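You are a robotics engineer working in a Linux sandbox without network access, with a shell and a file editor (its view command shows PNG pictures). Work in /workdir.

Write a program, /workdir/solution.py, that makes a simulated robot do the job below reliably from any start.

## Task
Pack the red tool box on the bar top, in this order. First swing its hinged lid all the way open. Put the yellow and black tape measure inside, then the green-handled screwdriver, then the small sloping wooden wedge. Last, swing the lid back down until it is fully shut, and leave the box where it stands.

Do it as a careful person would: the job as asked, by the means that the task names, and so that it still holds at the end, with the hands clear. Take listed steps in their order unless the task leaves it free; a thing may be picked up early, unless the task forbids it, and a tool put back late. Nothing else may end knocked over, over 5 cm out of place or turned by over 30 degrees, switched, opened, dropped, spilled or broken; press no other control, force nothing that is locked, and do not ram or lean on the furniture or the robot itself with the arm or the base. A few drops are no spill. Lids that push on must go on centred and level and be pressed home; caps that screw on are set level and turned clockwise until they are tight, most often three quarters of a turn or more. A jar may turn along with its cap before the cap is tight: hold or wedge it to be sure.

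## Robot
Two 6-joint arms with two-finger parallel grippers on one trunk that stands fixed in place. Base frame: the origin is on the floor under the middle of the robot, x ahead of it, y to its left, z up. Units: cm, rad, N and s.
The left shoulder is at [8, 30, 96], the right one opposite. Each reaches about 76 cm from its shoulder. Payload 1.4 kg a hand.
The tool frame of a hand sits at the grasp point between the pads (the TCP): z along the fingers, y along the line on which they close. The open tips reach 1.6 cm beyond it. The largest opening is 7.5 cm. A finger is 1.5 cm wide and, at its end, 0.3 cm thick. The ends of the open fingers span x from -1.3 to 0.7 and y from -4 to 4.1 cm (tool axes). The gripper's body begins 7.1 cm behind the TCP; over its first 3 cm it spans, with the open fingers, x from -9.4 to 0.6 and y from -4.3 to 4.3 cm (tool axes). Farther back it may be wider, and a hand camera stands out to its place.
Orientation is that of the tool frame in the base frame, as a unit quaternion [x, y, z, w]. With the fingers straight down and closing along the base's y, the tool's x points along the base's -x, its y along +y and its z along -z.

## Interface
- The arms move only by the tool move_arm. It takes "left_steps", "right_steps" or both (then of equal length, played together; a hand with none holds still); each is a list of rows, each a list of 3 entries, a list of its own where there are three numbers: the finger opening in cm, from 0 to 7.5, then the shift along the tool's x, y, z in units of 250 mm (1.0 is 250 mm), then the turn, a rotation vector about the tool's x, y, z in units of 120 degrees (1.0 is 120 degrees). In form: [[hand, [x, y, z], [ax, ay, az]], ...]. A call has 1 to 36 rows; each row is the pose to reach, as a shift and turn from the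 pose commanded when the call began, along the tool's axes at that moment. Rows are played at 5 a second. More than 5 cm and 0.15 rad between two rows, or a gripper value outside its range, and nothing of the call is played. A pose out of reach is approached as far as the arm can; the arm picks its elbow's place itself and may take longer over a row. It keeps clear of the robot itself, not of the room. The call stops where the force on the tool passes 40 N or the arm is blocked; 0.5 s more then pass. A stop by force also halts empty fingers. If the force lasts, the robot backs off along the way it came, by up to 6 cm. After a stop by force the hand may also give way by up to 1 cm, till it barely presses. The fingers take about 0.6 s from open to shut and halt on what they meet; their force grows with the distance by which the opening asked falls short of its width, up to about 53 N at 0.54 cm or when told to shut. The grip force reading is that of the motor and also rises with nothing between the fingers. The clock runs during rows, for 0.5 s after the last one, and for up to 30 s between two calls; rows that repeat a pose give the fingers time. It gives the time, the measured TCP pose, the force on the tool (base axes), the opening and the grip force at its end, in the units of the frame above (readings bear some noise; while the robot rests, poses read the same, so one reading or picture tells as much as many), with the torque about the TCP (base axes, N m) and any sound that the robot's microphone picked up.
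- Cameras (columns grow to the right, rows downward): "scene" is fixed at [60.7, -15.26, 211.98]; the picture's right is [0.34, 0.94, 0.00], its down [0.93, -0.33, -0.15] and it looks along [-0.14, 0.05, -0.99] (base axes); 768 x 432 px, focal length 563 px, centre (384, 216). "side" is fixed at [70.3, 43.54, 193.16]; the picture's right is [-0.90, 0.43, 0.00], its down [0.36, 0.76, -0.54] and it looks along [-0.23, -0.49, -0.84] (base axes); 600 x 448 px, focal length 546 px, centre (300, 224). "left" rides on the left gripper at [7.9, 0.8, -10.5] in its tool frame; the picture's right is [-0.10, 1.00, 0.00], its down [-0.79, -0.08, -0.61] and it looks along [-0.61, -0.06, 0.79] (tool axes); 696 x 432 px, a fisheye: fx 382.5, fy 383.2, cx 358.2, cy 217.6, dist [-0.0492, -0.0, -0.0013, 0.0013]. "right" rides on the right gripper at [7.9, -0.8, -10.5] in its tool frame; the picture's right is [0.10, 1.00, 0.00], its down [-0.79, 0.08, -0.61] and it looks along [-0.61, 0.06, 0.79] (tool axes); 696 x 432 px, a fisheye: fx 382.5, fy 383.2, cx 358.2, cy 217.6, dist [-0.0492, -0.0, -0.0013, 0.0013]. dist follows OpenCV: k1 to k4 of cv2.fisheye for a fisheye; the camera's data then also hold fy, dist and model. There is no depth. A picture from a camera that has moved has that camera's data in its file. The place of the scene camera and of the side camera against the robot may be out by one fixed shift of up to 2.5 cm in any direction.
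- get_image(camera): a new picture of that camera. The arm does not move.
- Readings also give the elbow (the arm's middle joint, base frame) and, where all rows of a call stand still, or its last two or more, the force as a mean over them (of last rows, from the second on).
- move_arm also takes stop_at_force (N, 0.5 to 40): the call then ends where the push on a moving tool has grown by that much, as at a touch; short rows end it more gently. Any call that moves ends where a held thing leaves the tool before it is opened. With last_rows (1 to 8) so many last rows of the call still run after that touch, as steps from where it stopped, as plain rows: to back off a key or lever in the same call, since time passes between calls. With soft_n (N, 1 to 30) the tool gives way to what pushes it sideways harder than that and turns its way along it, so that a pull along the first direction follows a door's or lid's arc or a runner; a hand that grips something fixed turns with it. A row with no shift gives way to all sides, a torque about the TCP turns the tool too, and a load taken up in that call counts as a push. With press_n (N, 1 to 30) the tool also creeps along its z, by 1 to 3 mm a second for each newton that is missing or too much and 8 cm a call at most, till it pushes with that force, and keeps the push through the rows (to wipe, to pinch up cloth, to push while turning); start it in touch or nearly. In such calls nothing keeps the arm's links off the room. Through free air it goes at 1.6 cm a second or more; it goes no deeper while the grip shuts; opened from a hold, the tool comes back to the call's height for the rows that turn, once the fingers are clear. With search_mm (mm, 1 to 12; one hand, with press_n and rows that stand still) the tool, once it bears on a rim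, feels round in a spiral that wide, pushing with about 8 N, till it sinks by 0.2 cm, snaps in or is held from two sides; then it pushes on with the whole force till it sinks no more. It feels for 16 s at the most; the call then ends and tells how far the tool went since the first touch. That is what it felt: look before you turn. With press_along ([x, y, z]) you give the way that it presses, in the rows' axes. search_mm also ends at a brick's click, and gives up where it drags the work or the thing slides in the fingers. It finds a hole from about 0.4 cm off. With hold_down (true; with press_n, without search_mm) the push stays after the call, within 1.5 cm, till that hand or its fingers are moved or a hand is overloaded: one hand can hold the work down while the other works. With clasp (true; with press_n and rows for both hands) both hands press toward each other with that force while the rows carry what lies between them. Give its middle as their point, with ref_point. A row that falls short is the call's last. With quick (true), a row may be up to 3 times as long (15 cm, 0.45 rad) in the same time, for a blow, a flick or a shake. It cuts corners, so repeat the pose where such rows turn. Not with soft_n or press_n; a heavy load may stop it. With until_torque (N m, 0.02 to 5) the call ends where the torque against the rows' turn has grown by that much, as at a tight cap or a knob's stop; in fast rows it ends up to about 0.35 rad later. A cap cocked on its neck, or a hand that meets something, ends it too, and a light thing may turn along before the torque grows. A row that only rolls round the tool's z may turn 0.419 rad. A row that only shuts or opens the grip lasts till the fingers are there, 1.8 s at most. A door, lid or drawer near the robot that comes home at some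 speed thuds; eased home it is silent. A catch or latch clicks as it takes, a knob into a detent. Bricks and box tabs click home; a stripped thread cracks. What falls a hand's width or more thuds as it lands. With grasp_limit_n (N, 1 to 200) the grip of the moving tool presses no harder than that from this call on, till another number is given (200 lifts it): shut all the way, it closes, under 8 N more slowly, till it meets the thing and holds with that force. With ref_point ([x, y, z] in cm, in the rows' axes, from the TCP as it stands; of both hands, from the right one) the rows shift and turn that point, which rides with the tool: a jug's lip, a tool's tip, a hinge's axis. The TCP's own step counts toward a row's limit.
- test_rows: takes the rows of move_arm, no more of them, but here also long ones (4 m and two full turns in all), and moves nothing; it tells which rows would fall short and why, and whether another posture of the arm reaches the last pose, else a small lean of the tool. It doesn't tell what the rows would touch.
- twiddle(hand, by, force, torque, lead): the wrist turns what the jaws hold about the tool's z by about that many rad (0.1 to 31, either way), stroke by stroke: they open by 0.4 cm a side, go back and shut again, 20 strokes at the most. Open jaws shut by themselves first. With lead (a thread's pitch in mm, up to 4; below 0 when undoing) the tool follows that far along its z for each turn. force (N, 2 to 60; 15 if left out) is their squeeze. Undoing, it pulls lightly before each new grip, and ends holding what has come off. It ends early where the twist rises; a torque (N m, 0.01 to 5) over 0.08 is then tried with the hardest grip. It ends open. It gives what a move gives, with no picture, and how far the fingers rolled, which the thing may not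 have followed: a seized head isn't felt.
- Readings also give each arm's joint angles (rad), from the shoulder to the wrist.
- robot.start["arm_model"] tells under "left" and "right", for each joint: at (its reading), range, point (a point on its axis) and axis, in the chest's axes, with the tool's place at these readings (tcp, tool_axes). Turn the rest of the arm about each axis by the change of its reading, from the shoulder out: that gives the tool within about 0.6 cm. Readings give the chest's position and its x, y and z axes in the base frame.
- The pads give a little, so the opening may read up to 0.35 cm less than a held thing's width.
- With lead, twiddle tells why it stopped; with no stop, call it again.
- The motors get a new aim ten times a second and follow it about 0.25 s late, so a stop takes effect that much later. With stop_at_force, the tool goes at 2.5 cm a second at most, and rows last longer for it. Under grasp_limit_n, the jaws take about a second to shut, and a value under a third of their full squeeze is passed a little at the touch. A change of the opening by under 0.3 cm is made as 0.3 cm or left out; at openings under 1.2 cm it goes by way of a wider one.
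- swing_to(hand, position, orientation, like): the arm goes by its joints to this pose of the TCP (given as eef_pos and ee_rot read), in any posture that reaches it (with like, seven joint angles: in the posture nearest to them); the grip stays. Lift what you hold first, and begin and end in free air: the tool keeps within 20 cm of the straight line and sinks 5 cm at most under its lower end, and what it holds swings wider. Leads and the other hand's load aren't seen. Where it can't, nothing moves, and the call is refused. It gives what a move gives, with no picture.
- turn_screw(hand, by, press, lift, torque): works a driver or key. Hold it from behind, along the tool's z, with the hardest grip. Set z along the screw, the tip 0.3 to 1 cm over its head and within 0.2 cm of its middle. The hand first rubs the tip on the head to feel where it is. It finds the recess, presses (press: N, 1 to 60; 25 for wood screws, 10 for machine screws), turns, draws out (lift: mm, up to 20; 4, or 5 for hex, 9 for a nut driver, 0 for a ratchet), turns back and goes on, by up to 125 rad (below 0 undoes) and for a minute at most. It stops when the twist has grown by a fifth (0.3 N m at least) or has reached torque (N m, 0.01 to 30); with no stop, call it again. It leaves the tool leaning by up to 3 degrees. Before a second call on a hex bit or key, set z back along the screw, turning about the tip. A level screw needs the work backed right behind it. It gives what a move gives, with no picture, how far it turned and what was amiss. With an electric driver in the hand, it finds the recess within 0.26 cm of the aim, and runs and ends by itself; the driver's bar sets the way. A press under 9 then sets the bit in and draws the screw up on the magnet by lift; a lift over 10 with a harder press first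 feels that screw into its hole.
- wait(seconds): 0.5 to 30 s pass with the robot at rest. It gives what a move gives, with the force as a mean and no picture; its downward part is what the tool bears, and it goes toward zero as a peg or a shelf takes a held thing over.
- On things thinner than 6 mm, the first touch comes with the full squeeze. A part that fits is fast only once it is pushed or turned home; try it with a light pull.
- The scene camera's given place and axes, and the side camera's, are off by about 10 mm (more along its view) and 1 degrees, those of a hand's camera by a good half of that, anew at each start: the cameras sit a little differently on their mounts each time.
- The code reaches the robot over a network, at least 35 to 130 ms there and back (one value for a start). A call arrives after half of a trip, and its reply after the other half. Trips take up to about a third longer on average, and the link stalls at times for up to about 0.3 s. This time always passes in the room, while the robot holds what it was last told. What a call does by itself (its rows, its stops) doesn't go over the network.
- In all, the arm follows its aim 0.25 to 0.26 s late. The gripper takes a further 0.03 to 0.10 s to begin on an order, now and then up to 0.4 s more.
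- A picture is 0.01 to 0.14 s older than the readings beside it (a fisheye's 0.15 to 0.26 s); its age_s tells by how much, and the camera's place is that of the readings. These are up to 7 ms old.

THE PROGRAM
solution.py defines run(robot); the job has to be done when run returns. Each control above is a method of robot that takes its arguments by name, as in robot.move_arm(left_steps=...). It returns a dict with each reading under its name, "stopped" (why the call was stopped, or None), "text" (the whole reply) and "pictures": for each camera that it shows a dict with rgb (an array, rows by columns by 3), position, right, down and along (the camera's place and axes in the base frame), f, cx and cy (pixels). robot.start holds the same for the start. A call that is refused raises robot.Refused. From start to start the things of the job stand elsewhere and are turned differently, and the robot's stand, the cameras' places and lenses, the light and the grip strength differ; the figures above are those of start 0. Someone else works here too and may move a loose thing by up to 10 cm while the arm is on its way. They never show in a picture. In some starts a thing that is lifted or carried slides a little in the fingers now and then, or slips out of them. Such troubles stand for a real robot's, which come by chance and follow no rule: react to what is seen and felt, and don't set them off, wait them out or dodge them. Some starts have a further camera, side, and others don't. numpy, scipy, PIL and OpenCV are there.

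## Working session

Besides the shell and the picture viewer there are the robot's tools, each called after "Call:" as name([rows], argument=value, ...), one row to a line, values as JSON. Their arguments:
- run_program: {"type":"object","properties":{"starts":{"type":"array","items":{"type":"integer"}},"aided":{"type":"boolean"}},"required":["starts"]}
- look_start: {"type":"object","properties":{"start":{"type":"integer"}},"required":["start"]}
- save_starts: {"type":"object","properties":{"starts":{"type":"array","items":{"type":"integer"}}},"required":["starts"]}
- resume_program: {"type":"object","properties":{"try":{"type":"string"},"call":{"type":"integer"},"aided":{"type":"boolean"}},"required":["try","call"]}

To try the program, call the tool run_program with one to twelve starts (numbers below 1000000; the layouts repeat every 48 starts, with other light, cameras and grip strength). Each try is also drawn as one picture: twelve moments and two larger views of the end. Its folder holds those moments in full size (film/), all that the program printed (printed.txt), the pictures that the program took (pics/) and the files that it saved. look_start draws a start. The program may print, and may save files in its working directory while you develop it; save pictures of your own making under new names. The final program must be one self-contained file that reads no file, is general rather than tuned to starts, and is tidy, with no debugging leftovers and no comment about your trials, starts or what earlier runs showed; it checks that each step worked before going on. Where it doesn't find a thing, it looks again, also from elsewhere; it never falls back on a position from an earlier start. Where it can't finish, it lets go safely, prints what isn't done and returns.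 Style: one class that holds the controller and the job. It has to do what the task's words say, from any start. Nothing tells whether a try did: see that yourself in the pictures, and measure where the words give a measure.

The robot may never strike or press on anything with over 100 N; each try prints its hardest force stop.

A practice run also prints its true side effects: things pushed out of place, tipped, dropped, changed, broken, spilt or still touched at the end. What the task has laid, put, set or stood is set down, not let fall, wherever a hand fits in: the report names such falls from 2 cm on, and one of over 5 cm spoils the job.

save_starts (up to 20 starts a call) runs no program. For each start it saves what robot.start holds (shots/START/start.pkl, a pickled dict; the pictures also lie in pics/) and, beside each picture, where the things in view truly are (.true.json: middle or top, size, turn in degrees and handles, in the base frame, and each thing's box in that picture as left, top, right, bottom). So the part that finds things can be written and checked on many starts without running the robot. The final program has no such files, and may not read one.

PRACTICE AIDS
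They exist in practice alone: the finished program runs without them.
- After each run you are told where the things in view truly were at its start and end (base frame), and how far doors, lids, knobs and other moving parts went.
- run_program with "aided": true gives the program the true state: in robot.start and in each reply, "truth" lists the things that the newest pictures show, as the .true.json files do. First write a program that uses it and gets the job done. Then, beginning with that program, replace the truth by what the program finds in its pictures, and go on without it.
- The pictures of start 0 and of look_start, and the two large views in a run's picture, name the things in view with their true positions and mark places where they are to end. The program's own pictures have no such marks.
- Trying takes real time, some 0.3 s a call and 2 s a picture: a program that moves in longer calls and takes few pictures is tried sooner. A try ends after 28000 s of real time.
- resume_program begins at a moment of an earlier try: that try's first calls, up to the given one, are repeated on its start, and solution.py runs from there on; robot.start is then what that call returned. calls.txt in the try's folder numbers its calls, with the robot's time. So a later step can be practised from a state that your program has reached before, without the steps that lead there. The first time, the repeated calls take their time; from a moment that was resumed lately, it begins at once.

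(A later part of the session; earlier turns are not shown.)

```bash
cd /workdir; cat src/d_see.py src/e_survey.py
```

```text
    # ------------------------------------------------------------ seeing

    def look(self, arm):
        return self.view(self.robot.get_image(camera=arm.name)["pictures"][arm.name], arm)

    def view(self, picture, arm=None, camera=None, q=None):
        """A picture with its colours, its camera's pose and the pixels that show nothing of the room."""
        view = Record(picture=picture, arm=arm, masks=colours(picture), hidden=np.ones(picture["rgb"].shape[:2], bool),
                      camera=camera_pose(picture) if camera is None else camera, box_parts=None)
        view.hidden[4:-4, 4:-4] = False
        if arm:
            view.q = arm.q if q is None else q
            view.camera, view.hidden = self.tool(arm, view.q) @ arm.mount, swell(self.blind(arm), 7)
            if arm.width > WIDE - 0.05 and not arm.held:
                grey = cv2.GaussianBlur(picture["rgb"].astype("f4").mean(2), (0, 0), 0.8)
                arm.brightest = np.maximum(arm.brightest, grey)
        return view

    def fixed_views(self):
        for name, camera in self.fixed.items():
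            yield self.view(self.robot.get_image(camera=name)["pictures"][name], camera=camera)

    @staticmethod
    def spot(view, mask, height):
        """Where the ray through the middle of a mask comes down to a height."""
        ray = view.camera[:3, :3] @ rays(view.picture, np.argwhere(mask).mean(0)[::-1])
        return view.camera[:3, 3] + ray * (height - view.camera[2, 3]) / min(ray[2], -1e-3)

    @staticmethod
    def box_parts(view):
        """The borders of lid and body that a view shows."""
        if view.box_parts is None:
            lid = filled(np.any([np.zeros_like(view.hidden)] + blobs(view.masks.lid, 400), 0))
            dark = opened(view.masks.dark, 5)
            dark = np.any([lid] + [blob for blob in blobs(dark | lid, 400) if (blob & lid).any()], 0)
            view.lid = lid & ~view.hidden
            view.box_parts = [([LID], outline(view.picture, lid, view.hidden)),
                              ([BODY], outline(view.picture, dark, view.hidden | swell(lid, 4), 400))]
        return view.box_parts

    def match_box(self, view, box, lid, loose, tilt=0.007):
        """Fits box and lid to a view, from a guess that may be off by about loose cm and tilt rad."""
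        def place(values):
            body = inv(view.camera) @ box @ twist(values[..., :6])
            return [body @ swung(lid + values[..., 6]), body]

        parts = self.box_parts(view)
        spread = np.array([loose, loose, 60 * tilt, tilt, tilt, 0.03 * loose, 0.01 if lid == 0 else 5])
        values = fit(place, spread, parts, 15 + 5 * loose, 16)[0]
        poses = place(values)
        drawn = paint(view.picture, LID, poses[0]) & ~view.hidden
        cover = (drawn & view.lid).sum() / (drawn.sum() + (view.lid & ~drawn & swell(drawn, 30)).sum() + 1)
        sound = len(parts[0][1].rays) > 40 and (abs(values) < 4 * spread).all() and -2.5 < lid + values[6] < FULLY_OPEN + 4
        return Record(box=box @ twist(values[:6]), lid=lid + values[6], cover=cover, score=sound * agreement(parts[:1], poses, 2.5),
                      support=sound * cover ** 4 * agreement(parts, poses, 2.5) * sum(len(border.rays) for _, border in parts))

    def find_box(self, views):
        """Searches views for the shut box, whose lip is on the side toward the robot; tells whether they agree."""
        guesses = []
        for view in views:
            for blob in blobs(view.masks.lid, 1500)[:1]:
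                start = level(shift(self.spot(view, blob, TOP + 15)))
                found = [self.match_box(view, start @ turn(2, yaw), 0, 8, 0.03) for yaw in np.arange(0.2, np.pi, 0.4)]
                guesses += [level(match.box) for match in sorted(found, key=lambda match: -match.support)[:2]]
        most = 0
        for box in guesses:
            found = [self.match_box(view, box, 0, 2.5, 0.035) for view in views]
            good = [match.box for match in found if match.score > 0.5]
            if len(good) > 1 and sum(match.support for match in found) > most:
                most, self.box = sum(match.support for match in found), level(np.mean(good, 0))
        if most and self.box[0, 1] > 0:
            self.box = self.box @ turn(2, np.pi)
        return most > 0

    def follow_box(self, view, lids=(), looses=(0.7,)):
        """Corrects the box's pose and the lid's angle by a view; tells whether it showed them.

        The lid may also be about at one of the angles given, and the box off by about so many cm."""
        best = max((self.match_box(view, level(self.box), lid, loose) for lid in (self.lid, *lids) for loose in looses),
                   key=lambda match: match.support * match.score * (1.3 if abs(match.lid - self.lid) < 8 else 1))
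        found = best.score > 0.35 and best.cover > 0.8
        if found:
            self.box, self.lid = best.box, best.lid
        return found

    def bearing(self, view):
        """A camera's pose in the frame of the shut box, with the root of its firmness; None if it isn't clear."""
        start, parts, found = inv(view.camera) @ self.box, self.box_parts(view), []
        for first, coarse in [(np.zeros(6), 12)] + [(np.r_[0, 0, 0, way, 0], 30) for way in grid((-0.05, 0.05), (-0.05, 0.05))]:
            values, firmness = fit(lambda values: [twist(values) @ start] * 2, [2, 2, 2, 0.06, 0.06, 0.06], parts, coarse, 20, first)
            pose = twist(values) @ start
            found.append((agreement(parts, [pose] * 2, 1.5), pose, firmness))
        _, pose, firmness = max(found, key=lambda entry: entry[0])
        if agreement(parts[:1], [pose]) < 0.5 or len(parts[0][1].rays) < 50:
            return None
        spread = inv(firmness + np.diag([0.01] * 3 + [10] * 3)) + np.diag([0.07] * 3 + [0.003] * 3) ** 2
        return Record(q=view.q, camera=inv(pose), root=np.linalg.cholesky(inv(spread)).T)

    def calibrate(self):
        """Fits the box's pose and each arm's joint offsets, base shift and camera mount to the views of the box.

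        The open fingers stay dark in all of a hand's pictures; their tips show how its camera sits."""
        corners = np.array([[0.55, -WIDE / 2, TIP], [0.55, WIDE / 2, TIP]])
        tips = [fingertips(arm.brightest, project(arm.lens, carry(inv(arm.stated_mount), corners))) for arm in self.arms]
        spread = np.r_[0.02, 0.02, 0.02, 0.04, 0.04, 0.08, 0.8, 0.8, 1.0, [0.5] * 3, [0.013] * 3]
        box = self.box = level(self.box)
        bearings = [list(filter(None, [self.bearing(self.view(view.picture, arm, q=view.q)) for view in arm.views]))
                    for arm in self.arms]

        def errors(values):
            self.box = shift(*values[:2], 0) @ box @ turn(2, values[2])
            found = [values[:3] / [20, 20, 1]]
            for arm, own, pixels, views in zip(self.arms, values[3:].reshape(2, -1), tips, bearings):
                arm.offsets, arm.base, arm.mount = own[:6], own[6:9], arm.stated_mount @ twist(own[9:])
                found += [own / spread, np.nan_to_num(pixels - project(arm.lens, carry(inv(arm.mount), corners))).ravel() / 0.4]
                if views:
                    cameras = self.tool(arm, np.array([seen.q for seen in views])) @ arm.mount
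                    misses = untwist(inv(cameras) @ self.box @ [seen.camera for seen in views])
                    found += [seen.root @ miss for seen, miss in zip(views, misses)]
            return np.concatenate(found)

        errors(least_squares(errors, np.zeros(33), loss="soft_l1", f_scale=2, x_scale=np.r_[1, 1, 0.03, spread, spread]).x)
        return [len(views) for views in bearings]

    def evidence(self, view, thing, blob, far):
        """What a view shows of a thing about a blob of its colour so far away: rays with their colours, and borders."""
        around = swell(blob, int(5 * view.picture["f"] / far)) & ~view.hidden
        pixels = self.random.permutation(np.argwhere(around))[:6000]
        border = outline(view.picture, blob, view.hidden)
        found = Record(rays=rays(view.picture, pixels[:, ::-1]), bright=blob[tuple(pixels.T)], parts=[(thing.bright, border)])
        found.box = np.max([nearness(CUBE, inv(view.camera) @ pose @ np.diag([*half, 1]), found.rays)
                            for name, pose, half in self.blocks(self.left) if name in ("box", "lid")], 0)
        lines = cv2.morphologyEx(view.picture["rgb"][..., 0], cv2.MORPH_BLACKHAT, np.ones((15, 15))) > 35
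        found.lines = np.where(view.hidden | swell(blob, 3), 0, swell(lines, 2) - 0.5)
        if thing.dark:
            around &= ~swell(paint(view.picture, BODY, inv(view.camera) @ self.box), 8)
            whole = ~swell(~swell(view.masks.dark & ~view.hidden | blob, 2), 2)
            whole = np.any([blob] + [part for part in blobs(whole & swell(around, 4), 80) if (part & blob).any()], 0)
            found.plain, found.whole = around[tuple(pixels.T)], whole[tuple(pixels.T)]
            found.parts += [(thing.dark[1:], Record(rays=border.rays, normals=-border.normals, focal=border.focal)),
                            (thing.dark[:1] + thing.bright[1:], outline(view.picture, whole, swell(~around, 2)))]
        return found

    @staticmethod
    def overlap(thing, poses, found, count=None):
        """How well a thing at a stack of poses in the camera's frame covers its colours on so many rays (0 to 1)."""
        bright, dark = [np.max([nearness(body, poses, found.rays[:count]) for body in bodies], 0) if bodies else 0
                        for bodies in (thing.bright, thing.dark)]
        pairs = [(bright > np.maximum(dark, found.box[:count]), found.bright[:count], 2)]
        if thing.dark:
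            pairs.append((bright + dark > 0, found.whole[:count], found.plain[:count]))
        both, either = [sum((join(drawn, seen) * weight).sum(-1) for drawn, seen, weight in pairs)
                        for join in (np.logical_and, np.logical_or)]
        return both / (either + 1)

    def match_thing(self, view, thing, found, pivot, body, samples, spread):
        """Lays a thing on the evidence by moving the pivot in which it has a pose; gives its pose and a score."""
        matches = []
        pivot = inv(view.camera) @ pivot
        for rough in climb(self.random, lambda values: -self.overlap(thing, pivot @ twist(values) @ body, found, 800),
                           samples, spread * (spread > 0.15), 10, brood=8)[0]:
            frame = pivot @ twist(rough)
            pose = frame @ twist(fit(lambda values: [frame @ twist(values) @ body] * 3, spread, found.parts, 7, 9)[0]) @ body
            shown = paint(view.picture, thing.bright[0], pose, 100)
            shown = (shown[100:-100, 100:-100] & ~view.hidden).sum() / (shown.sum() + 1)
            score = 0.7 * self.overlap(thing, pose, found) + 0.3 * agreement(found.parts[-1:], [pose], 1.5)
            if thing.spike is not None:
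                score += 0.2 * sample(found.lines, project(view.picture, carry(pose, thing.spike))).mean()
            matches.append((view.camera @ pose, score - 0.4 * short(shown, 0.9)))
        return max(matches, key=lambda match: match[1])

    def match_near(self, view, thing, mask, pose):
        """Fits a thing at rest to that part of a view where it is expected; gives its pose and a score."""
        far = norm((pose - view.camera)[:3, 3])
        near = swell(paint(view.picture, solid(thing.corners), inv(view.camera) @ pose), int(2 * view.picture["f"] / far))
        if (mask & near).sum() < 60:
            return pose, 0
        view, pivot = Record(**{**vars(view), "hidden": view.hidden | ~near}), shift(pose[:3, 3])
        body = min((level(pose @ inv(rest)) @ rest for rest in thing.rests), key=lambda upright: norm((upright - pose)[2, :3]))
        body[:3, 3] = 0
        return self.match_thing(view, thing, self.evidence(view, thing, mask & near, far), pivot, body,
                                np.outer([0, -0.2, 0.2], np.eye(6)[5]), np.array([1, 1, 0.4, 0.012, 0.012, 0.16]))

    def match_anywhere(self, view, thing, mask, rest):
        """Fits a thing that lies in a given way to each likely patch of its colour; gives poses and scores."""
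        middle = thing.bright[0].corners.mean(0)
        for blob in blobs(swell(mask, 5 if thing.dark else 1), 80):
            spot = self.spot(view, blob & mask, TOP + carry(rest, middle)[2] - lowest(rest, thing))
            far = norm(spot - view.camera[:3, 3])
            if (0.1 < (blob & mask).sum() * (far / view.picture["f"]) ** 2 / thing.area < 1.7
                    and self.edge() - 5 < spot[0] < 100 and abs(spot[1]) < 90):
                pose, score = self.match_thing(view, thing, self.evidence(view, thing, blob & mask, far), shift(spot),
                                               rest @ shift(-middle), np.outer(np.arange(8) * np.pi / 4, np.eye(6)[5]),
                                               np.array([1.5, 1.5, 0.5, 0.012, 0.012, 0.35]))
                known, leeway = (self.box, 45) if thing.pose is None else (thing.pose, 12)
                yield pose, (score - 0.004 * short(leeway, norm((pose - known)[:2, 3])) - 0.05 * (rest is not thing.rests[0])
                             - 0.1 * short(1.2, abs(lowest(pose, thing) - TOP)))

    def sight(self, view, thing):
        """Corrects the pose of a thing at rest by a view; tells whether it showed.  What is expected passes sooner."""
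        mask = getattr(view.masks, thing.colour) & ~view.hidden
        mask = mask if thing.dark else filled(opened(mask, 3))
        matches = [(thing.pose, 0, 0)]
        for quarter in range(0 if thing.pose is None else 4 if thing.dark else 1):
            guess = thing.pose @ turn(2, quarter * np.pi / 2)
            pose, score = self.match_near(view, thing, mask, guess)
            if apart(thing, guess, pose) > 1:
                pose, score = self.match_near(view, thing, mask, pose)
            matches.append((pose, score - 0.05 * (quarter > 0), np.interp(apart(thing, guess, pose), (1.5, 4), (0.22, 0))))
            if not 0.3 < score < thing.pass_mark:
                break
        for rest, margin in zip(thing.rests, (0.15, 0.03, 0.03, 0.03, 0.03)):
            if max(score + trust for _, score, trust in matches) < thing.pass_mark + margin:
                matches += [(pose, score, 0) for pose, score in self.match_anywhere(view, thing, mask, rest)]
        passed = [(pose, score + trust / 3) for pose, score, trust in matches if score + trust > thing.pass_mark]
        if passed:
            thing.pose, self.score = max(passed, key=lambda match: match[1])
        return bool(passed)

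    def shows_inside(self, view, thing):
        """Whether a thing's colour shows through the mouth of the box."""
        mask = getattr(view.masks, thing.colour) & ~view.hidden & paint(view.picture, MOUTH, inv(view.camera) @ self.box)
        for blob in blobs(opened(mask, 3), 40)[:1]:
            spot = self.spot(view, blob, TOP + 3)
            return blob.sum() * (norm(spot - view.camera[:3, 3]) / view.picture["f"]) ** 2 > 0.15 * thing.area
        return False

    def inside(self, pose):
        return bool((abs(carry(inv(self.box), pose[:3, 3])) < [19.5, 10, RIM - 2]).all())

    # ------------------------------------------------------------ getting to know the place

    def survey(self):
        """Finds the box and the things, and learns how the arms and cameras truly stand."""
        for arm in self.arms:
            self.restart(arm)
            self.slide(arm, shift(0, 0, max(0, TOP + 10 - self.tool(arm)[2, 3])) @ self.tool(arm), 3)
        for heading, tilt in ((35, 42), (15, 42), (35, 54)):
            for arm in self.arms:
                self.travel(arm, self.joints(arm, shift(28, -31 * arm.side, 111) @ aim(heading * arm.side, tilt)))
                arm.views.append(self.look(arm))
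            fixed = list(self.fixed_views())
            if self.find_box(self.left.views + self.right.views + fixed):
                break
        else:
            raise RuntimeError("the box wasn't found")
        self.calibrate()
        for arm in self.arms:
            self.park(arm)
            arm.views.append(self.look(arm))
            for thing in self.things:
                self.sight(arm.views[-1], thing)
        for count in (2, 3, 2, 2):
            for arm in self.arms:
                self.circle_box(arm, count)
            if min(self.calibrate()) > 5:
                break
        if min(self.calibrate()) < 4:
            raise RuntimeError("the box wasn't seen clearly")
        for name, view in zip(self.fixed, fixed):
            match = self.match_box(view, self.box, 0, 2.5, 0.02)
            self.fixed[name] = self.box @ inv(match.box) @ view.camera if match.score > 0.6 else None

    def circle_box(self, arm, count):
        """Takes pictures of the box from postures that differ from the earlier ones."""
        points = carry(self.box, grid((-20, -7, 7, 20), (-10, 10), (0, 17)))
        q, _, seen = self.viewpoints(arm, points, 45, 5.5, 15)
        tried = [view.q for view in arm.views]
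        for _ in range(count if len(q) else 0):
            novelty = norm((q[:, None] - tried) * [2, 1, 1, 1, 1, 0.6], axis=-1).min(1)
            tried.append(q[(seen.mean(1) + 0.35 * np.minimum(novelty, 1.5)).argmax()])
            if self.travel(arm, tried[-1], 5):
                arm.views.append(self.look(arm))
        self.park(arm)

    def inspect(self, arm, points, reach, steep):
        """A view of points from about that far, if it can be with no part of the box in between; or None."""
        q, cameras, seen = self.viewpoints(arm, points, reach, 4, steep)
        if not len(q):
            return None
        sightlines = np.linspace(cameras[:, :3, 3], points[-1], 20)[:-2]
        gaps = np.min([distance(sightlines, pose, half) for name, pose, half in self.blocks(arm) if name in ("box", "lid")], (0, 1))
        merit = seen.mean(1) - 0.05 * norm(q - arm.goal, axis=1) - (gaps < 1)
        return self.look(arm) if self.travel(arm, q[merit.argmax()]) else None

    def check_box(self):
        """Measures the box's pose and the lid's angle afresh; what surprises is looked at once more."""
        for arm in self.arms * 3:
            box, lid = self.box, self.lid
            points = carry(box, np.vstack([grid((-20, 0, 20), (-10, 10), (0, RIM)),
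                                           carry(swung(lid), grid((-20, 20, 0), (-10, 12), (15,)))]))
            view = self.inspect(arm, points, self.random.uniform(42, 55), 10)
            found = view and self.follow_box(view, (1, 35, 70, FULLY_OPEN), (0.7, 5))
            self.park(arm)
            if found and abs(self.lid - lid) < 6 and norm((self.box - box)[:3, 3]) < 2.5:
                return
        raise RuntimeError("the box wasn't seen")

    def search(self, thing):
        """Views in which to look for a thing, from the nearest at hand to a sweep over the top."""
        known = self.box[:3, 3] if thing.pose is None else thing.pose[:3, 3]
        arms = sorted(self.arms, key=lambda arm: arm.side * known[1])
        yield self.look(arms[0])
        for arm in arms:
            self.park(arm)
            yield self.look(arm)
        yield from self.fixed_views()
        spots = [known, *carry(self.box, [(-10, 0, 0), (10, 0, 0)]),
                 *grid((self.edge() + 10, self.edge() + 28), known[1] + np.array([-15, 15, -40, 40]), (TOP,))]
        for spot in spots:
            for arm in sorted(self.arms, key=lambda arm: arm.side * spot[1]):
                view = self.inspect(arm, [*spot[:2], TOP + 2] + grid((-7, 7, 0), (-7, 7, 0), (0,)), 30, 30)
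                if view:
                    yield view
                    self.park(arm)
        yield from self.fixed_views()

    def locate(self, thing):
        """Finds a thing, and notes whether it is in the box."""
        over_box = thing.pose is not None and (abs(carry(inv(self.box), thing.pose[:3, 3])[:2]) < [28, 18]).all() and thing.carried
        for view in self.search(thing):
            if self.sight(view, thing):
                thing.packed = self.inside(thing.pose)
                return
            if over_box and self.shows_inside(view, thing):
                thing.packed = True
                return
        if not thing.packed:
            raise RuntimeError(f"the {thing.name} wasn't found")
```

```bash
cd /workdir; cat src/z_debug.py; cat tr.sh; ls runs 2>/dev/null | tail -3; ls
```

```text
# ======================= development only =======================
import pickle as _pickle, time as _time, traceback as _tb, os as _os
np.set_printoptions(precision=2, suppress=True, linewidth=200)
_NAMES = {'tape measure': ('tape measure', (0, 0, 0)), 'screwdriver': ('cross head screwdriver', (-3.4, 0, 0)), 'wedge': ('pine wedge', (1.83, 0, -.83))}


class _Proxy:
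    def __init__(s, robot):
        s.r, s.start, s.Refused = robot, robot.start, robot.Refused
        s.calls, s.clock, s.truth, s.f, s.depth, s.log, s.P = 0, 0, {}, open('trace.txt', 'w'), 0, [], None
        s.note(robot.start)

    def say(s, *a):
        print('[%3d %6.1f]' % (s.calls, s.clock), '  ' * s.depth + ' '.join(str(x) for x in a), file=s.f, flush=True)

    def note(s, r):
        s.clock = r.get('clock', s.clock)
        t = r.get('truth')
        if t:
            for x in (t['things'] if isinstance(t, dict) else t):
                s.truth[x['name']] = dict(x, at=s.calls)

    def __getattr__(s, name):
        def call(**k):
            s.calls += 1
            try:
                r = getattr(s.r, name)(**k)
            except s.Refused as e:
                s.say('REFUSED', name, e)
                raise
            s.note(r)
            if name == 'get_image':
                P = s.P
                s.log.append(dict(call=s.calls, cam=k['camera'], p=r['pictures'][k['camera']], truth=dict(s.truth), state=_state(P)))
                s.say('picture', len(s.log) - 1, k['camera'])
            else:
                s.last = r
                extra = [l for l in r['text'].splitlines() if 'so far' not in l and any(w in l.lower() for w in ('sound', 'reach', 'stop', 'heard', 'thud', 'click', 'left the', 'slip'))]
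                if r['stopped'] or extra:
                    s.say('!!', name, r['stopped'], extra)
                for h in ('left', 'right'):
                    if h + '_steps' in k and s.verbose:
                        s.say('.', h, len(k[h + '_steps']), 'w %.2f' % r[h + '_gripper_width'], 'F', np.array(r[h + '_wrist_force']), 'pos', np.array(r[h + '_eef_pos']))
            return r
        return call
    verbose = True


def _state(P):
    keys = ('offsets', 'base', 'opening', 'force', 'q', 'width', 'mount', 'sent', 'goal', 'command', 'bias', 'way')
    return dict(box=P.box, lid=P.lid, fixed=dict(P.fixed),
                arms={a.name: dict({k: getattr(a, k, None) for k in keys}, held=a.held.name if a.held else None) for a in P.arms},
                things={t.name: dict(pose=t.pose, packed=t.packed, carried=t.carried, in_hand=getattr(t, 'in_hand', None)) for t in P.things})


def _short(x):
    if isinstance(x, Record):
        if hasattr(x, 'name'): return x.name
        if hasattr(x, 'picture'): return 'view'
        if hasattr(x, 'cost') and hasattr(x, 'arm'):
            return 'move(%s %s cost %.1f)' % (x.arm.name, 'drag'+str(x.drag.moves[0][:2,3]) if x.hold is None else 'direct' if x.spot is None else 'stage' + _short(x.spot), x.cost)
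        if hasattr(x, 'costs'): return 'n=%d %s' % (len(x.costs), x.costs[:3])
        return 'rec'
    if isinstance(x, np.ndarray):
        if x.shape == (4, 4): return '<%s z%s>' % (x[:3, 3], x[:3, 2])
        return str(x) if x.size < 8 else 'arr%s' % (x.shape,)
    if isinstance(x, float): return '%.2f' % x
    if isinstance(x, list) and len(x) and isinstance(x[0], Record): return 'list'
    return str(x)


def _versus(P, name, args):
    T = P.robot.truth
    if P.box is None: return ''
    if name in ('follow_box', 'check_box', 'calibrate', 'swing_cage', 'swing_hook'):
        s = 'box %s %.1f lid %.1f' % (P.box[:3, 3], np.degrees(np.arctan2(P.box[1, 0], P.box[0, 0])), P.lid)
        if 'tool box' in T: s += ' | true %s %s lid %s' % (T['tool box']['centre'], T['tool box'].get('yaw'), T.get('tool box lid', {}).get('now'))
        return s
    if name in ('sight', 'locate'):
        th = args[-1]
        if th.pose is None: return ''
        s = _short(th.pose) + ' yaw %.0f' % np.degrees(np.arctan2(th.pose[1, 0], th.pose[0, 0]))
        k, o = _NAMES[th.name]
        if k in T:
            O = shift(T[k]['centre']) @ turn(2, radians(T[k]['yaw'])) @ shift(o)
            s += ' s%.2f' % getattr(P, 'score', 0) + ' | err %s %.0f deg' % (th.pose[:3, 3] - O[:3, 3], np.degrees(norm(untwist(inv(O) @ th.pose)[3:])))
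        return s
    if name == 'holds' and args[0].held:
        a = args[0]; th = a.held; k, o = _NAMES[th.name]; s = 'w %.2f s%.2f in_hand %s' % (a.width, getattr(P, 'score', 0), untwist(th.in_hand)[[0, 2, 4]])
        if k in T and T[k]['at'] >= P.robot.calls:
            E = P.tool(a) @ th.in_hand @ shift(-np.array(o))
            G = P.box[:3, 3] + [0, 0, 6.1] - T['tool box']['centre']
            s += ' | true-est %s tilt %s est %.0f' % (P.tool(a)[:3, :3].T @ (T[k]['centre'] + G - E[:3, 3]), T[k].get('tilt'), np.degrees(np.arccos(E[2, 2])))
        return s
    if name in ('settle', 'slide', 'travel', 'grip'):
        a = args[0]
        return 'miss %s w %.2f' % (untwist(inv(P.tool(a)) @ P.tool(a, a.goal)), a.width) + (' lid %s box %s' % (T['tool box lid']['now'], T['tool box']['centre'][:2]) if 'tool box lid' in T and 'tool box' in T and T['tool box lid']['now'] < 30 else '')
    return ''


def _holds(self, arm):
    R = self.robot
    if arm.held and R.log[-1]['call'] != R.calls and R.start.get('truth'): R.get_image(camera=arm.name)
    return arm.width > 1
Packer.holds = _holds


def _wrap(name, enter):
    f = getattr(Packer, name)

    def g(self, *a, **k):
        R = self.robot
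        head = '%s(%s)' % (name, ', '.join(_short(x) for x in a))
        if enter: R.say('>', head)
        R.depth += 1; t = _time.process_time()
        try:
            r = f(self, *a, **k)
        finally:
            R.depth -= 1
        t = _time.process_time() - t
        R.say('<' if enter else '=', name if enter else head, '->', _short(r), _versus(self, name, a), '(%.0fs cpu)' % t if t > 2 else '')
        return r
    setattr(Packer, name, g)


for _n in ('survey open_lid shut_lid pack check_box locate plan drag pick put lower let_go lift_lip lower_lip leave_lip enter_cage leave_cage release clear inspect').split():
    if hasattr(Packer, _n): _wrap(_n, True)
for _n in ('find_box follow_box calibrate sight holds shows_inside confirm settle slide travel rise grip swing_cage swing_hook choose_seat choose_facing landings restart').split():
    if hasattr(Packer, _n): _wrap(_n, False)


def run(robot):
    R = _Proxy(robot)
    P = R.P = Packer(R)
    try:
        P.run()
    except Exception:
        R.say(_tb.format_exc()); print(_tb.format_exc()[-600:])
    finally:
        for e in R.log:
            e['p'] = dict(e['p'], rgb=cv2.imencode('.png', e['p']['rgb'])[1])
        _pickle.dump(dict(log=R.log, start={k: v for k, v in robot.start.items()}), open('log.pkl', 'wb'))
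        print('calls', R.calls, 'clock %.0f' % R.clock, 'cpu %.0f' % _time.process_time())
#!/bin/bash
# tr.sh run_start [from-pattern] [lines]
f=$(ls -d /workdir/runs/$1/trace.txt 2>/dev/null || ls -d /workdir/runs/$1*/trace.txt | tail -1)
grep -v '^\[[ 0-9.]*\] *\. ' $f | sed -n "/${2:-survey}/,\$p" | sed -E 's/ +/ /g; s/np.float64//g; s/\[ /[/g; s/ \]/]/g; s/(travel\([a-z]+), \[[^]]*\]/\1/' | cut -c1-${W:-190} | head -${3:-150}
025_start567891
025_start6029
025_start678912
build.sh
dev
dg.py
ll.sh
mkresume.py
old
pics
runs
shots
solution.py
src
start0
tr.sh
```

```bash
cd /workdir; ./tr.sh 025_start456789 'shut_lid' 120; ls runs/025_start456789 runs/025_start456789/film
```

```text
[148 304.7] > shut_lid()
[148 304.7] > check_box()
[148 304.7] > inspect(left, arr(18, 3), 43.65, 10)
[149 307.4] = travel(left) -> True miss [0.02 0.2 0.32 0.01 0.01 -0.01] w 7.50 
[150 307.4] picture 49 left
[150 307.4] < inspect -> view 
[150 307.4] = follow_box(view, (1, 35, 70, 105), (0.7, 5)) -> True box [58.31 5.83 89.98] 27.3 lid 105.6 | true [58.5, 6.3, 95.6] -151.0 lid 105.0 
[151 310.4] = travel(left) -> True miss [-0.29 -0.06 0.28 0.01 -0. 0.01] w 7.50 
[151 310.4] < check_box -> None box [58.31 5.83 89.98] 27.3 lid 105.6 | true [58.5, 6.3, 95.6] -151.0 lid 105.0 
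[151 310.4] = choose_seat() -> <[-20.3 5.4 15.35] z[1. 0. 0.]> 
[152 314.5] = travel(right) -> True miss [-0.17 0.08 -0.14 0. -0.01 -0.] w 7.50 
[152 314.5] > enter_cage(<[-20.3 5.4 15.35] z[1. 0. 0.]>)
[153 314.5] picture 50 right
[153 314.5] = follow_box(view, [1]) -> True box [58.37 5.49 89.26] 27.7 lid 104.5 | true [58.5, 6.3, 95.6] -151.0 lid 105.0 
[154 315.7] = slide(right, <[44.95 -21.29 116.39] z[0.89 0.46 0.]>) -> True miss [-0.14 -0.09 -0.14 0.01 -0. 0.] w 7.50 
[154 315.7] = settle(right, 0.25) -> True miss [-0.14 -0.09 -0.14 0.01 -0. 0.] w 7.50 
[155 315.7] picture 51 right
[155 315.7] = follow_box(view, [1]) -> True box [58.4 5.43 89.29] 27.6 lid 104.5 | true [58.5, 6.3, 95.6] -151.0 lid 105.0 
[156 316.9] = slide(right, <[44.95 -21.33 116.42] z[0.89 0.46 0.]>) -> True miss [-0.4 0.09 -0.13 0. -0.01 -0.] w 7.50 
[158 318.6] = settle(right, 0.25) -> True miss [0.11 0.12 0.05 -0. 0. 0.] w 7.50 
[159 321.0] = slide(right, <[50.27 -18.55 116.42] z[0.89 0.46 0.]>, 1.20) -> True miss [-0.49 0.17 0.02 -0. -0.01 -0.] w 7.50 
[161 324.2] = grip(right, 6.50) -> None miss [-0.13 0.1 -0.08 0. 0. 0.] w 6.49 
[161 324.2] < enter_cage -> True 
[162 330.3] = swing_cage(<[-20.3 5.4 15.35] z[1. 0. 0.]>, 104.51, 16) -> True box [58.4 5.43 89.29] 27.6 lid 16.0 | true [58.5, 6.3, 95.7] -151.0 lid 14.3 
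[162 330.3] = choose_facing() -> <[0. 0. 0.] z[0.09 -1. -0.03]> 
[162 330.3] > lift_lip(<[0. 0. 0.] z[0.09 -1. -0.03]>, 19)
[163 335.6] = travel(left) -> True miss [-0.05 -0.02 -0.01 0. 0. 0.] w 7.50 lid 14.2 box [58.5, 6.3] 
[164 335.6] picture 52 left
[164 335.6] = follow_box(view) -> True box [57.19 5.32 89.23] 27.8 lid 16.0 | true [58.5, 6.3, 95.7] -151.0 lid 14.2 
[165 338.1] = slide(left, <[51.23 15.46 110.26] z[0.54 -0.84 -0.04]>, 1.00) -> True miss [0.07 0.29 0.04 -0.01 -0. 0.01] w 7.50 lid 14.2 box [58.5, 6.3] 
[165 338.1] = settle(left, 0.50) -> True miss [0.07 0.29 0.04 -0.01 -0. 0.01] w 7.50 lid 14.2 box [58.5, 6.3] 
[166 339.7] = slide(left, <[51.78 14.4 110.26] z[0.54 -0.84 -0.04]>, 1.00) -> True miss [0.01 0.42 0.08 -0.01 -0. 0.01] w 7.50 lid 14.2 box [58.5, 6.3] 
[166 339.7] = settle(left, 0.50) -> True miss [0.01 0.42 0.08 -0.01 -0. 0.01] w 7.50 lid 14.2 box [58.5, 6.3] 
[167 340.7] = slide(left, <[52.06 13.87 110.25] z[0.54 -0.84 -0.04]>, 1.00) -> True miss [0.09 0.23 0.08 -0. 0. 0.01] w 7.50 lid 14.1 box [58.5, 6.3] 
[167 340.7] = settle(left, 0.50) -> True miss [0.09 0.23 0.08 -0. 0. 0.01] w 7.50 lid 14.1 box [58.5, 6.3] 
[168 343.3] = swing_hook(<[0. 0. 0.] z[0.09 -1. -0.03]>, 16.01, 19) -> True box [57.19 5.32 89.23] 27.8 lid 19.0 | true [58.5, 6.3, 95.7] -151.0 lid 16.7 
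[168 343.3] < lift_lip -> True 
[168 343.3] > leave_cage(<[-20.3 5.4 15.35] z[1. 0. 0.]>)
[170 346.2] = grip(right, 7.50) -> None miss [0. 0.25 -0.01 -0.01 -0. 0.] w 7.50 lid 16.8 box [58.5, 6.3] 
[171 346.2] picture 53 right
[171 346.2] = follow_box(view) -> True box [58.22 5.37 89.49] 27.6 lid 17.1 | true [58.5, 6.3, 95.7] -151.0 lid 16.8 
[172 348.0] = slide(right, <[40.31 0.18 109.47] z[0.89 0.46 -0.]>, 1.20) -> True miss [-0.09 -0.13 -0.05 0. 0. 0.01] w 7.50 lid 16.9 box [58.5, 6.3] 
[173 350.6] = slide(right, <[34.11 -3.06 109.48] z[0.89 0.46 -0.]>, 1.20) -> True miss [0.08 0.1 0.01 -0. -0. -0.] w 7.50 lid 17.0 box [58.5, 6.3] 
[174 356.1] = travel(right) -> True miss [-0.14 -0.06 -0.29 0. -0.01 -0.] w 7.50 lid 17.2 box [58.5, 6.3] 
[174 356.1] < leave_cage -> None 
[174 356.1] > lower_lip(<[0. 0. 0.] z[0.09 -1. -0.03]>)
[175 359.2] = swing_hook(<[0. 0. 0.] z[0.09 -1. -0.03]>, 17.10, 4) -> True box [58.22 5.37 89.49] 27.6 lid 4.0 | true [58.4, 6.5, 95.6] -151.0 lid 4.6 
[176 360.2] = slide(left, <[52.41 15.81 107.25] z[0.54 -0.84 -0.04]>, 0.60) -> True miss [0.56 -0.61 -0.71 0.01 0.03 -0.02] w 7.50 lid 4.5 box [58.4, 6.5] 
[177 361.8] = slide(left, <[52.18 16.25 107.26] z[0.54 -0.84 -0.04]>, 0.60) -> True miss [0.57 -0.44 -0.72 0.01 0.03 -0.02] w 7.50 lid 3.8 box [58.1, 6.9] 
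[178 366.4] = slide(left, <[52.15 16.31 104.47] z[0.54 -0.84 -0.04]>, 0.40, [0. 0. 0.]) -> True miss [0.69 -2.21 -0.38 0.04 0.04 -0.05] w 7.46 lid 1.7 box [57.9, 7.1] 
[179 369.1] = slide(left, <[52.18 16.25 107.26] z[0.54 -0.84 -0.04]>, 0.60) -> True miss [0.54 0.59 -0.36 -0.01 0.03 0.01] w 7.50 lid 1.4 box [57.9, 7.1] 
[180 370.1] = slide(left, <[52.04 16.51 107.26] z[0.54 -0.84 -0.04]>, 0.60) -> True miss [0.58 0.56 -0.59 -0.01 0.03 0.01] w 7.50 lid 1.4 box [57.9, 7.1] 
[181 373.1] = slide(left, <[52.01 16.57 104.47] z[0.54 -0.84 -0.04]>, 0.40, [0. 0. 0.]) -> True miss [0.69 -2.23 -0.31 0.04 0.04 -0.06] w 7.46 lid 1.6 box [57.9, 7.1] 
[182 375.8] = slide(left, <[52.04 16.51 107.26] z[0.54 -0.84 -0.04]>, 0.60) -> True miss [0.56 0.6 -0.33 -0.01 0.03 0.01] w 7.50 lid 1.3 box [57.9, 7.1] 
[183 376.8] = slide(left, <[51.91 16.78 107.26] z[0.54 -0.84 -0.04]>, 0.60) -> True miss [0.61 0.58 -0.64 -0.01 0.03 0.01] w 7.50 lid 1.3 box [57.9, 7.1] 
[184 379.8] = slide(left, <[51.87 16.84 104.48] z[0.54 -0.84 -0.04]>, 0.40, [0. 0. 0.]) -> True miss [0.75 -2.09 -0.42 0.04 0.04 -0.06] w 7.46 lid 1.4 box [57.9, 7.1] 
[185 382.4] = slide(left, <[51.91 16.78 107.26] z[0.54 -0.84 -0.04]>, 0.60) -> True miss [0.58 0.59 -0.37 -0.01 0.03 0.01] w 7.50 lid 1.2 box [57.9, 7.1] 
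[186 384.1] = slide(left, <[51.72 17.13 107.26] z[0.54 -0.84 -0.04]>, 0.60) -> True miss [0.59 0.6 -0.55 -0.01 0.03 0.02] w 7.50 lid 1.1 box [57.9, 7.1] 
[187 387.1] = slide(left, <[51.68 17.19 104.48] z[0.54 -0.84 -0.04]>, 0.40, [0. 0. 0.]) -> True miss [0.75 -1.97 -0.3 0.04 0.05 -0.05] w 7.46 lid 1.1 box [57.9, 7.1] 
[187 387.1] < lower_lip -> None 
[187 387.1] > leave_lip()
[188 388.7] = slide(left, <[51.22 18.08 103.78] z[0.54 -0.84 -0.04]>, 1.20, [0. 0. 0.]) -> True miss [0.82 -2.69 -1.12 0.05 0.05 -0.08] w 7.46 lid 1.3 box [57.8, 7.2] 
[189 390.9] = slide(left, <[48.9 22.51 103.81] z[0.54 -0.84 -0.04]>, 1.20, [0. 0. 0.]) -> True miss [0.61 -2.59 -1.04 0.04 0.04 -0.09] w 7.46 lid 1.1 box [55.5, 11.3] 
[190 396.2] !! move_arm None ['heard: click']
[190 396.2] = travel(left) -> True miss [-0.21 -0.07 0.09 0. 0. 0.] w 7.50 lid -0.0 box [55.5, 11.4] 
[190 396.2] < leave_lip -> None 
[190 396.2] > check_box()
[190 396.2] > inspect(left, arr(18, 3), 44.26, 10)
[191 398.7] = travel(left) -> True miss [-0.14 -0.09 -0.35 -0. -0. 0.01] w 7.50 lid -0.0 box [55.5, 11.4] 
[192 398.7] picture 54 left
[192 398.7] < inspect -> view 
[192 398.7] = follow_box(view, (1, 35, 70, 105), (0.7, 5)) -> True box [55.3 10.82 89.81] 25.2 lid -0.2 | true [55.5, 11.4, 95.6] -154.0 lid -0.0 
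[193 401.6] = travel(left) -> True miss [-0.08 -0.21 0.13 0.01 0.01 0.] w 7.50 lid -0.0 box [55.5, 11.4] 
[193 401.6] > inspect(right, arr(18, 3), 49.97, 10)
[194 405.9] = travel(right) -> True miss [-0.01 -0.23 0.12 0. -0. -0.] w 7.50 lid -0.0 box [55.5, 11.4] 
[195 405.9] picture 55 right
[195 405.9] < inspect -> view 
[195 405.9] = follow_box(view, (1, 35, 70, 105), (0.7, 5)) -> True box [55.23 10.85 89.49] 25.5 lid 0.8 | true [55.5, 11.4, 95.6] -154.0 lid -0.0 
[196 410.7] = travel(right) -> True miss [-0.09 -0.02 0.02 -0. 0. -0.] w 7.50 lid -0.0 box [55.5, 11.4] 
[196 410.7] < check_box -> None box [55.23 10.85 89.49] 25.5 lid 0.8 | true [55.5, 11.4, 95.6] -154.0 lid -0.0 
[196 410.7] < shut_lid -> None (3s cpu)
[196 410.7] > clear()
[196 410.7] < clear -> None 
runs/025_start456789:
calls.txt
film
film.png
log.pkl
pics
printed.txt
solution.py
trace.txt

runs/025_start456789/film:
00_0s.png
01_20s.png
02_43s.png
03_67s.png
04_96s.png
05_120s.png
06_157s.png
07_203s.png
08_242s.png
09_291s.png
10_343s.png
11_411s.png
```

```bash
cd /workdir; ./tr.sh 025_start4026 'pack(tape' 70
```

```text
[67 136.7] > pack(tape measure)
[67 136.7] > locate(tape measure)
[68 136.7] picture 21 left
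[68 136.7] = sight(view, tape measure) -> True <[60.64 60.25 91.31] z[0. 0. 1.]> yaw -69 s0.90 | err [0.84 0.65 -0.39] 0 deg 
[68 136.7] < locate -> None <[60.64 60.25 91.31] z[0. 0. 1.]> yaw -69 s0.90 | err [0.84 0.65 -0.39] 0 deg 
[68 136.7] > plan(tape measure)
[68 136.7] = landings(left, tape measure, arr(22, 4, 4), 7.50, 5) -> n=110 [0.03 0.04 0.05] 
[68 136.7] = landings(right, tape measure, arr(22, 4, 4), 7.50, 5) -> n=110 [17.52 18.03 18.17] 
[68 136.7] < plan -> move(left drag[-15.5 -18.87] cost 11.5) (5s cpu)
[68 136.7] > drag(left, tape measure, n=1 [3.34])
[69 143.3] = grip(left, 4.26) -> None miss [-0.1 -0.1 -0.25 0. -0.01 -0.] w 4.30 
[70 146.8] = travel(left) -> True miss [-0.1 -0.01 0.18 -0. -0.01 -0.] w 4.30 
[71 146.8] picture 22 left
[71 146.8] = sight(view, tape measure) -> True <[59.98 59.97 92.1] z[-0.01 -0.01 1.]> yaw -69 s0.88 | err [0.18 0.37 0.4] 1 deg 
[71 146.8] = confirm(left, tape measure) -> True 
[72 148.8] = slide(left, <[59.38 59.56 96.99] z[0.59 0.49 -0.65]>) -> True miss [-0.26 -0.14 -0.13 0. -0. -0.] w 4.30 
[72 148.8] = settle(left, 0.30) -> True miss [-0.26 -0.14 -0.13 0. -0. -0.] w 4.30 
[73 151.7] = slide(left, <[59.38 59.56 95.49] z[0.59 0.49 -0.65]>, 0.70, [0, 0, -5]) -> True miss [0.22 -0.03 0.01 0. 0.01 0.] w 4.30 
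[74 158.7] = slide(left, <[43.88 40.68 95.49] z[0.59 0.49 -0.65]>, 0.90, [-1.59 -1.93 -5.]) -> True miss [-4.27 -0.39 -0.55 0.01 -0.15 -0.06] w 4.30 
[75 162.0] = rise(left, 5, [0. 0. 0.]) -> True 
[76 163.7] = grip(left, 7.50) -> None miss [0.09 0.1 0.27 -0. 0.01 0.] w 7.50 
[76 163.7] < drag -> None 
[76 163.7] > locate(tape measure)
[77 163.7] picture 23 left
[77 163.7] = sight(view, tape measure) -> True <[59.74 59.42 92.19] z[0. 0. 1.]> yaw -72 s0.70 | err [-0.16 -0.18 0.49] 3 deg 
[77 163.7] < locate -> None <[59.74 59.42 92.19] z[0. 0. 1.]> yaw -72 s0.70 | err [-0.16 -0.18 0.49] 3 deg 
[77 163.7] > plan(tape measure)
[77 163.7] = landings(left, tape measure, arr(22, 4, 4), 7.50, 5) -> n=110 [0.01 0.02 0.02] 
[77 163.7] = landings(right, tape measure, arr(22, 4, 4), 7.50, 5) -> n=110 [17.78 18.22 18.63] 
[77 163.7] < plan -> move(left drag[-14.6 1.14] cost 19.6) (5s cpu)
[77 163.7] > drag(left, tape measure, n=1 [2.67])
[78 171.9] = grip(left, 4.26) -> None miss [0.03 0.07 0.28 -0. 0. 0.] w 4.30 
[79 174.6] = travel(left) -> True miss [-0.07 -0.18 0.08 0.01 -0. -0.01] w 4.30 
[80 174.6] picture 24 left
[80 174.6] = sight(view, tape measure) -> True <[60.02 59.96 92.01] z[-0. -0. 1.]> yaw -69 s0.91 | err [0.12 0.36 0.31] 0 deg 
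[80 174.6] = confirm(left, tape measure) -> True 
[81 176.6] = slide(left, <[59.7 58.96 96.79] z[0.48 0.67 -0.57]>) -> True miss [0.19 -0.09 0.12 -0.01 0. 0.] w 4.30 
[81 176.6] = settle(left, 0.30) -> True miss [0.19 -0.09 0.12 -0.01 0. 0.] w 4.30 
[82 179.6] = slide(left, <[59.7 58.96 95.29] z[0.48 0.67 -0.57]>, 0.70, [0, 0, -5]) -> True miss [0.43 -0.13 -0.24 0.01 0.02 0.01] w 4.30 
[83 184.3] = slide(left, <[45.1 60.1 95.29] z[0.48 0.67 -0.57]>, 0.90, [-2.49 0.19 -5.]) -> True miss [-4.34 -1.41 -0.94 0.05 -0.13 -0.05] w 4.30 
[84 187.6] = rise(left, 5, [0. 0. 0.]) -> True 
[85 189.2] = grip(left, 7.50) -> None miss [-0.26 -0.26 -0.14 0. -0.01 -0.01] w 7.50 
[85 189.2] < drag -> None 
[85 189.2] > locate(tape measure)
[86 189.2] picture 25 left
[86 189.2] = sight(view, tape measure) -> True <[60.28 59.84 92.07] z[-0. -0.01 1.]> yaw -69 s0.80 | err [0.38 0.24 0.37] 0 deg 
[86 189.2] < locate -> None <[60.28 59.84 92.07] z[-0. -0.01 1.]> yaw -69 s0.80 | err [0.38 0.24 0.37] 0 deg 
[86 189.2] > plan(tape measure)
[86 189.2] = landings(left, tape measure, arr(22, 4, 4), 7.50, 5) -> n=110 [0.02 0.07 0.08] 
[86 189.2] = landings(right, tape measure, arr(22, 4, 4), 7.50, 5) -> n=110 [17.33 17.5 17.93] 
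[86 189.2] < plan -> move(left drag[-15.14 -18.42] cost 16.8) (6s cpu)
[86 189.2] > drag(left, tape measure, n=1 [3.28])
[87 197.4] = grip(left, 4.26) -> None miss [-0.17 -0.28 -0.02 0. -0.01 -0.01] w 4.30 
[88 199.9] = travel(left) -> True miss [-0.1 0.04 0.04 0. -0. 0.] w 4.30 
[89 199.9] picture 26 left
[89 199.9] = sight(view, tape measure) -> True <[60.19 59.61 92.07] z[-0. -0.01 1.]> yaw -69 s0.93 | err [0.29 0.01 0.37] 0 deg 
[89 199.9] = confirm(left, tape measure) -> True 
[90 201.8] = slide(left, <[59.45 59.34 96.89] z[0.69 0.4 -0.61]>) -> True miss [-0.27 0.12 -0.13 -0. -0.01 -0.] w 4.30 
[90 201.8] = settle(left, 0.30) -> True miss [-0.27 0.12 -0.13 -0. -0.01 -0.] w 4.30 
[91 205.1] = slide(left, <[59.45 59.34 95.39] z[0.69 0.4 -0.61]>, 0.70, [0, 0, -5]) -> True miss [0.24 0.29 -0.03 -0.01 0.01 -0.01] w 4.30 
[92 211.9] = slide(left, <[44.31 40.92 95.39] z[0.69 0.4 -0.61]>, 0.90, [-1.59 -1.93 -5.]) -> True miss [-4.69 0.04 -0.54 -0.01 -0.17 -0.04] w 4.30 
[93 215.1] = rise(left, 5, [0. 0. 0.]) -> True 
[94 216.7] = grip(left, 7.50) -> None miss [-0.02 0.18 0.14 -0. 0. 0.] w 7.50 
[94 216.7] < drag -> None 
[94 216.7] > locate(tape measure)
[95 216.7] picture 27 left
[95 216.7] = sight(view, tape measure) -> True <[59.53 59.02 92.31] z[-0. 0. 1.]> yaw -74 s0.69 | err [-0.27 -0.58 0.61] 4 deg (3s cpu)
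[95 216.7] < locate -> None <[59.53 59.02 92.31] z[-0. 0. 1.]> yaw -74 s0.69 | err [-0.27 -0.58 0.61] 4 deg (3s cpu)
[95 216.7] > plan(tape measure)
[95 216.7] = landings(left, tape measure, arr(22, 4, 4), 7.50, 5) -> n=110 [0.03 0.04 0.04] 
```

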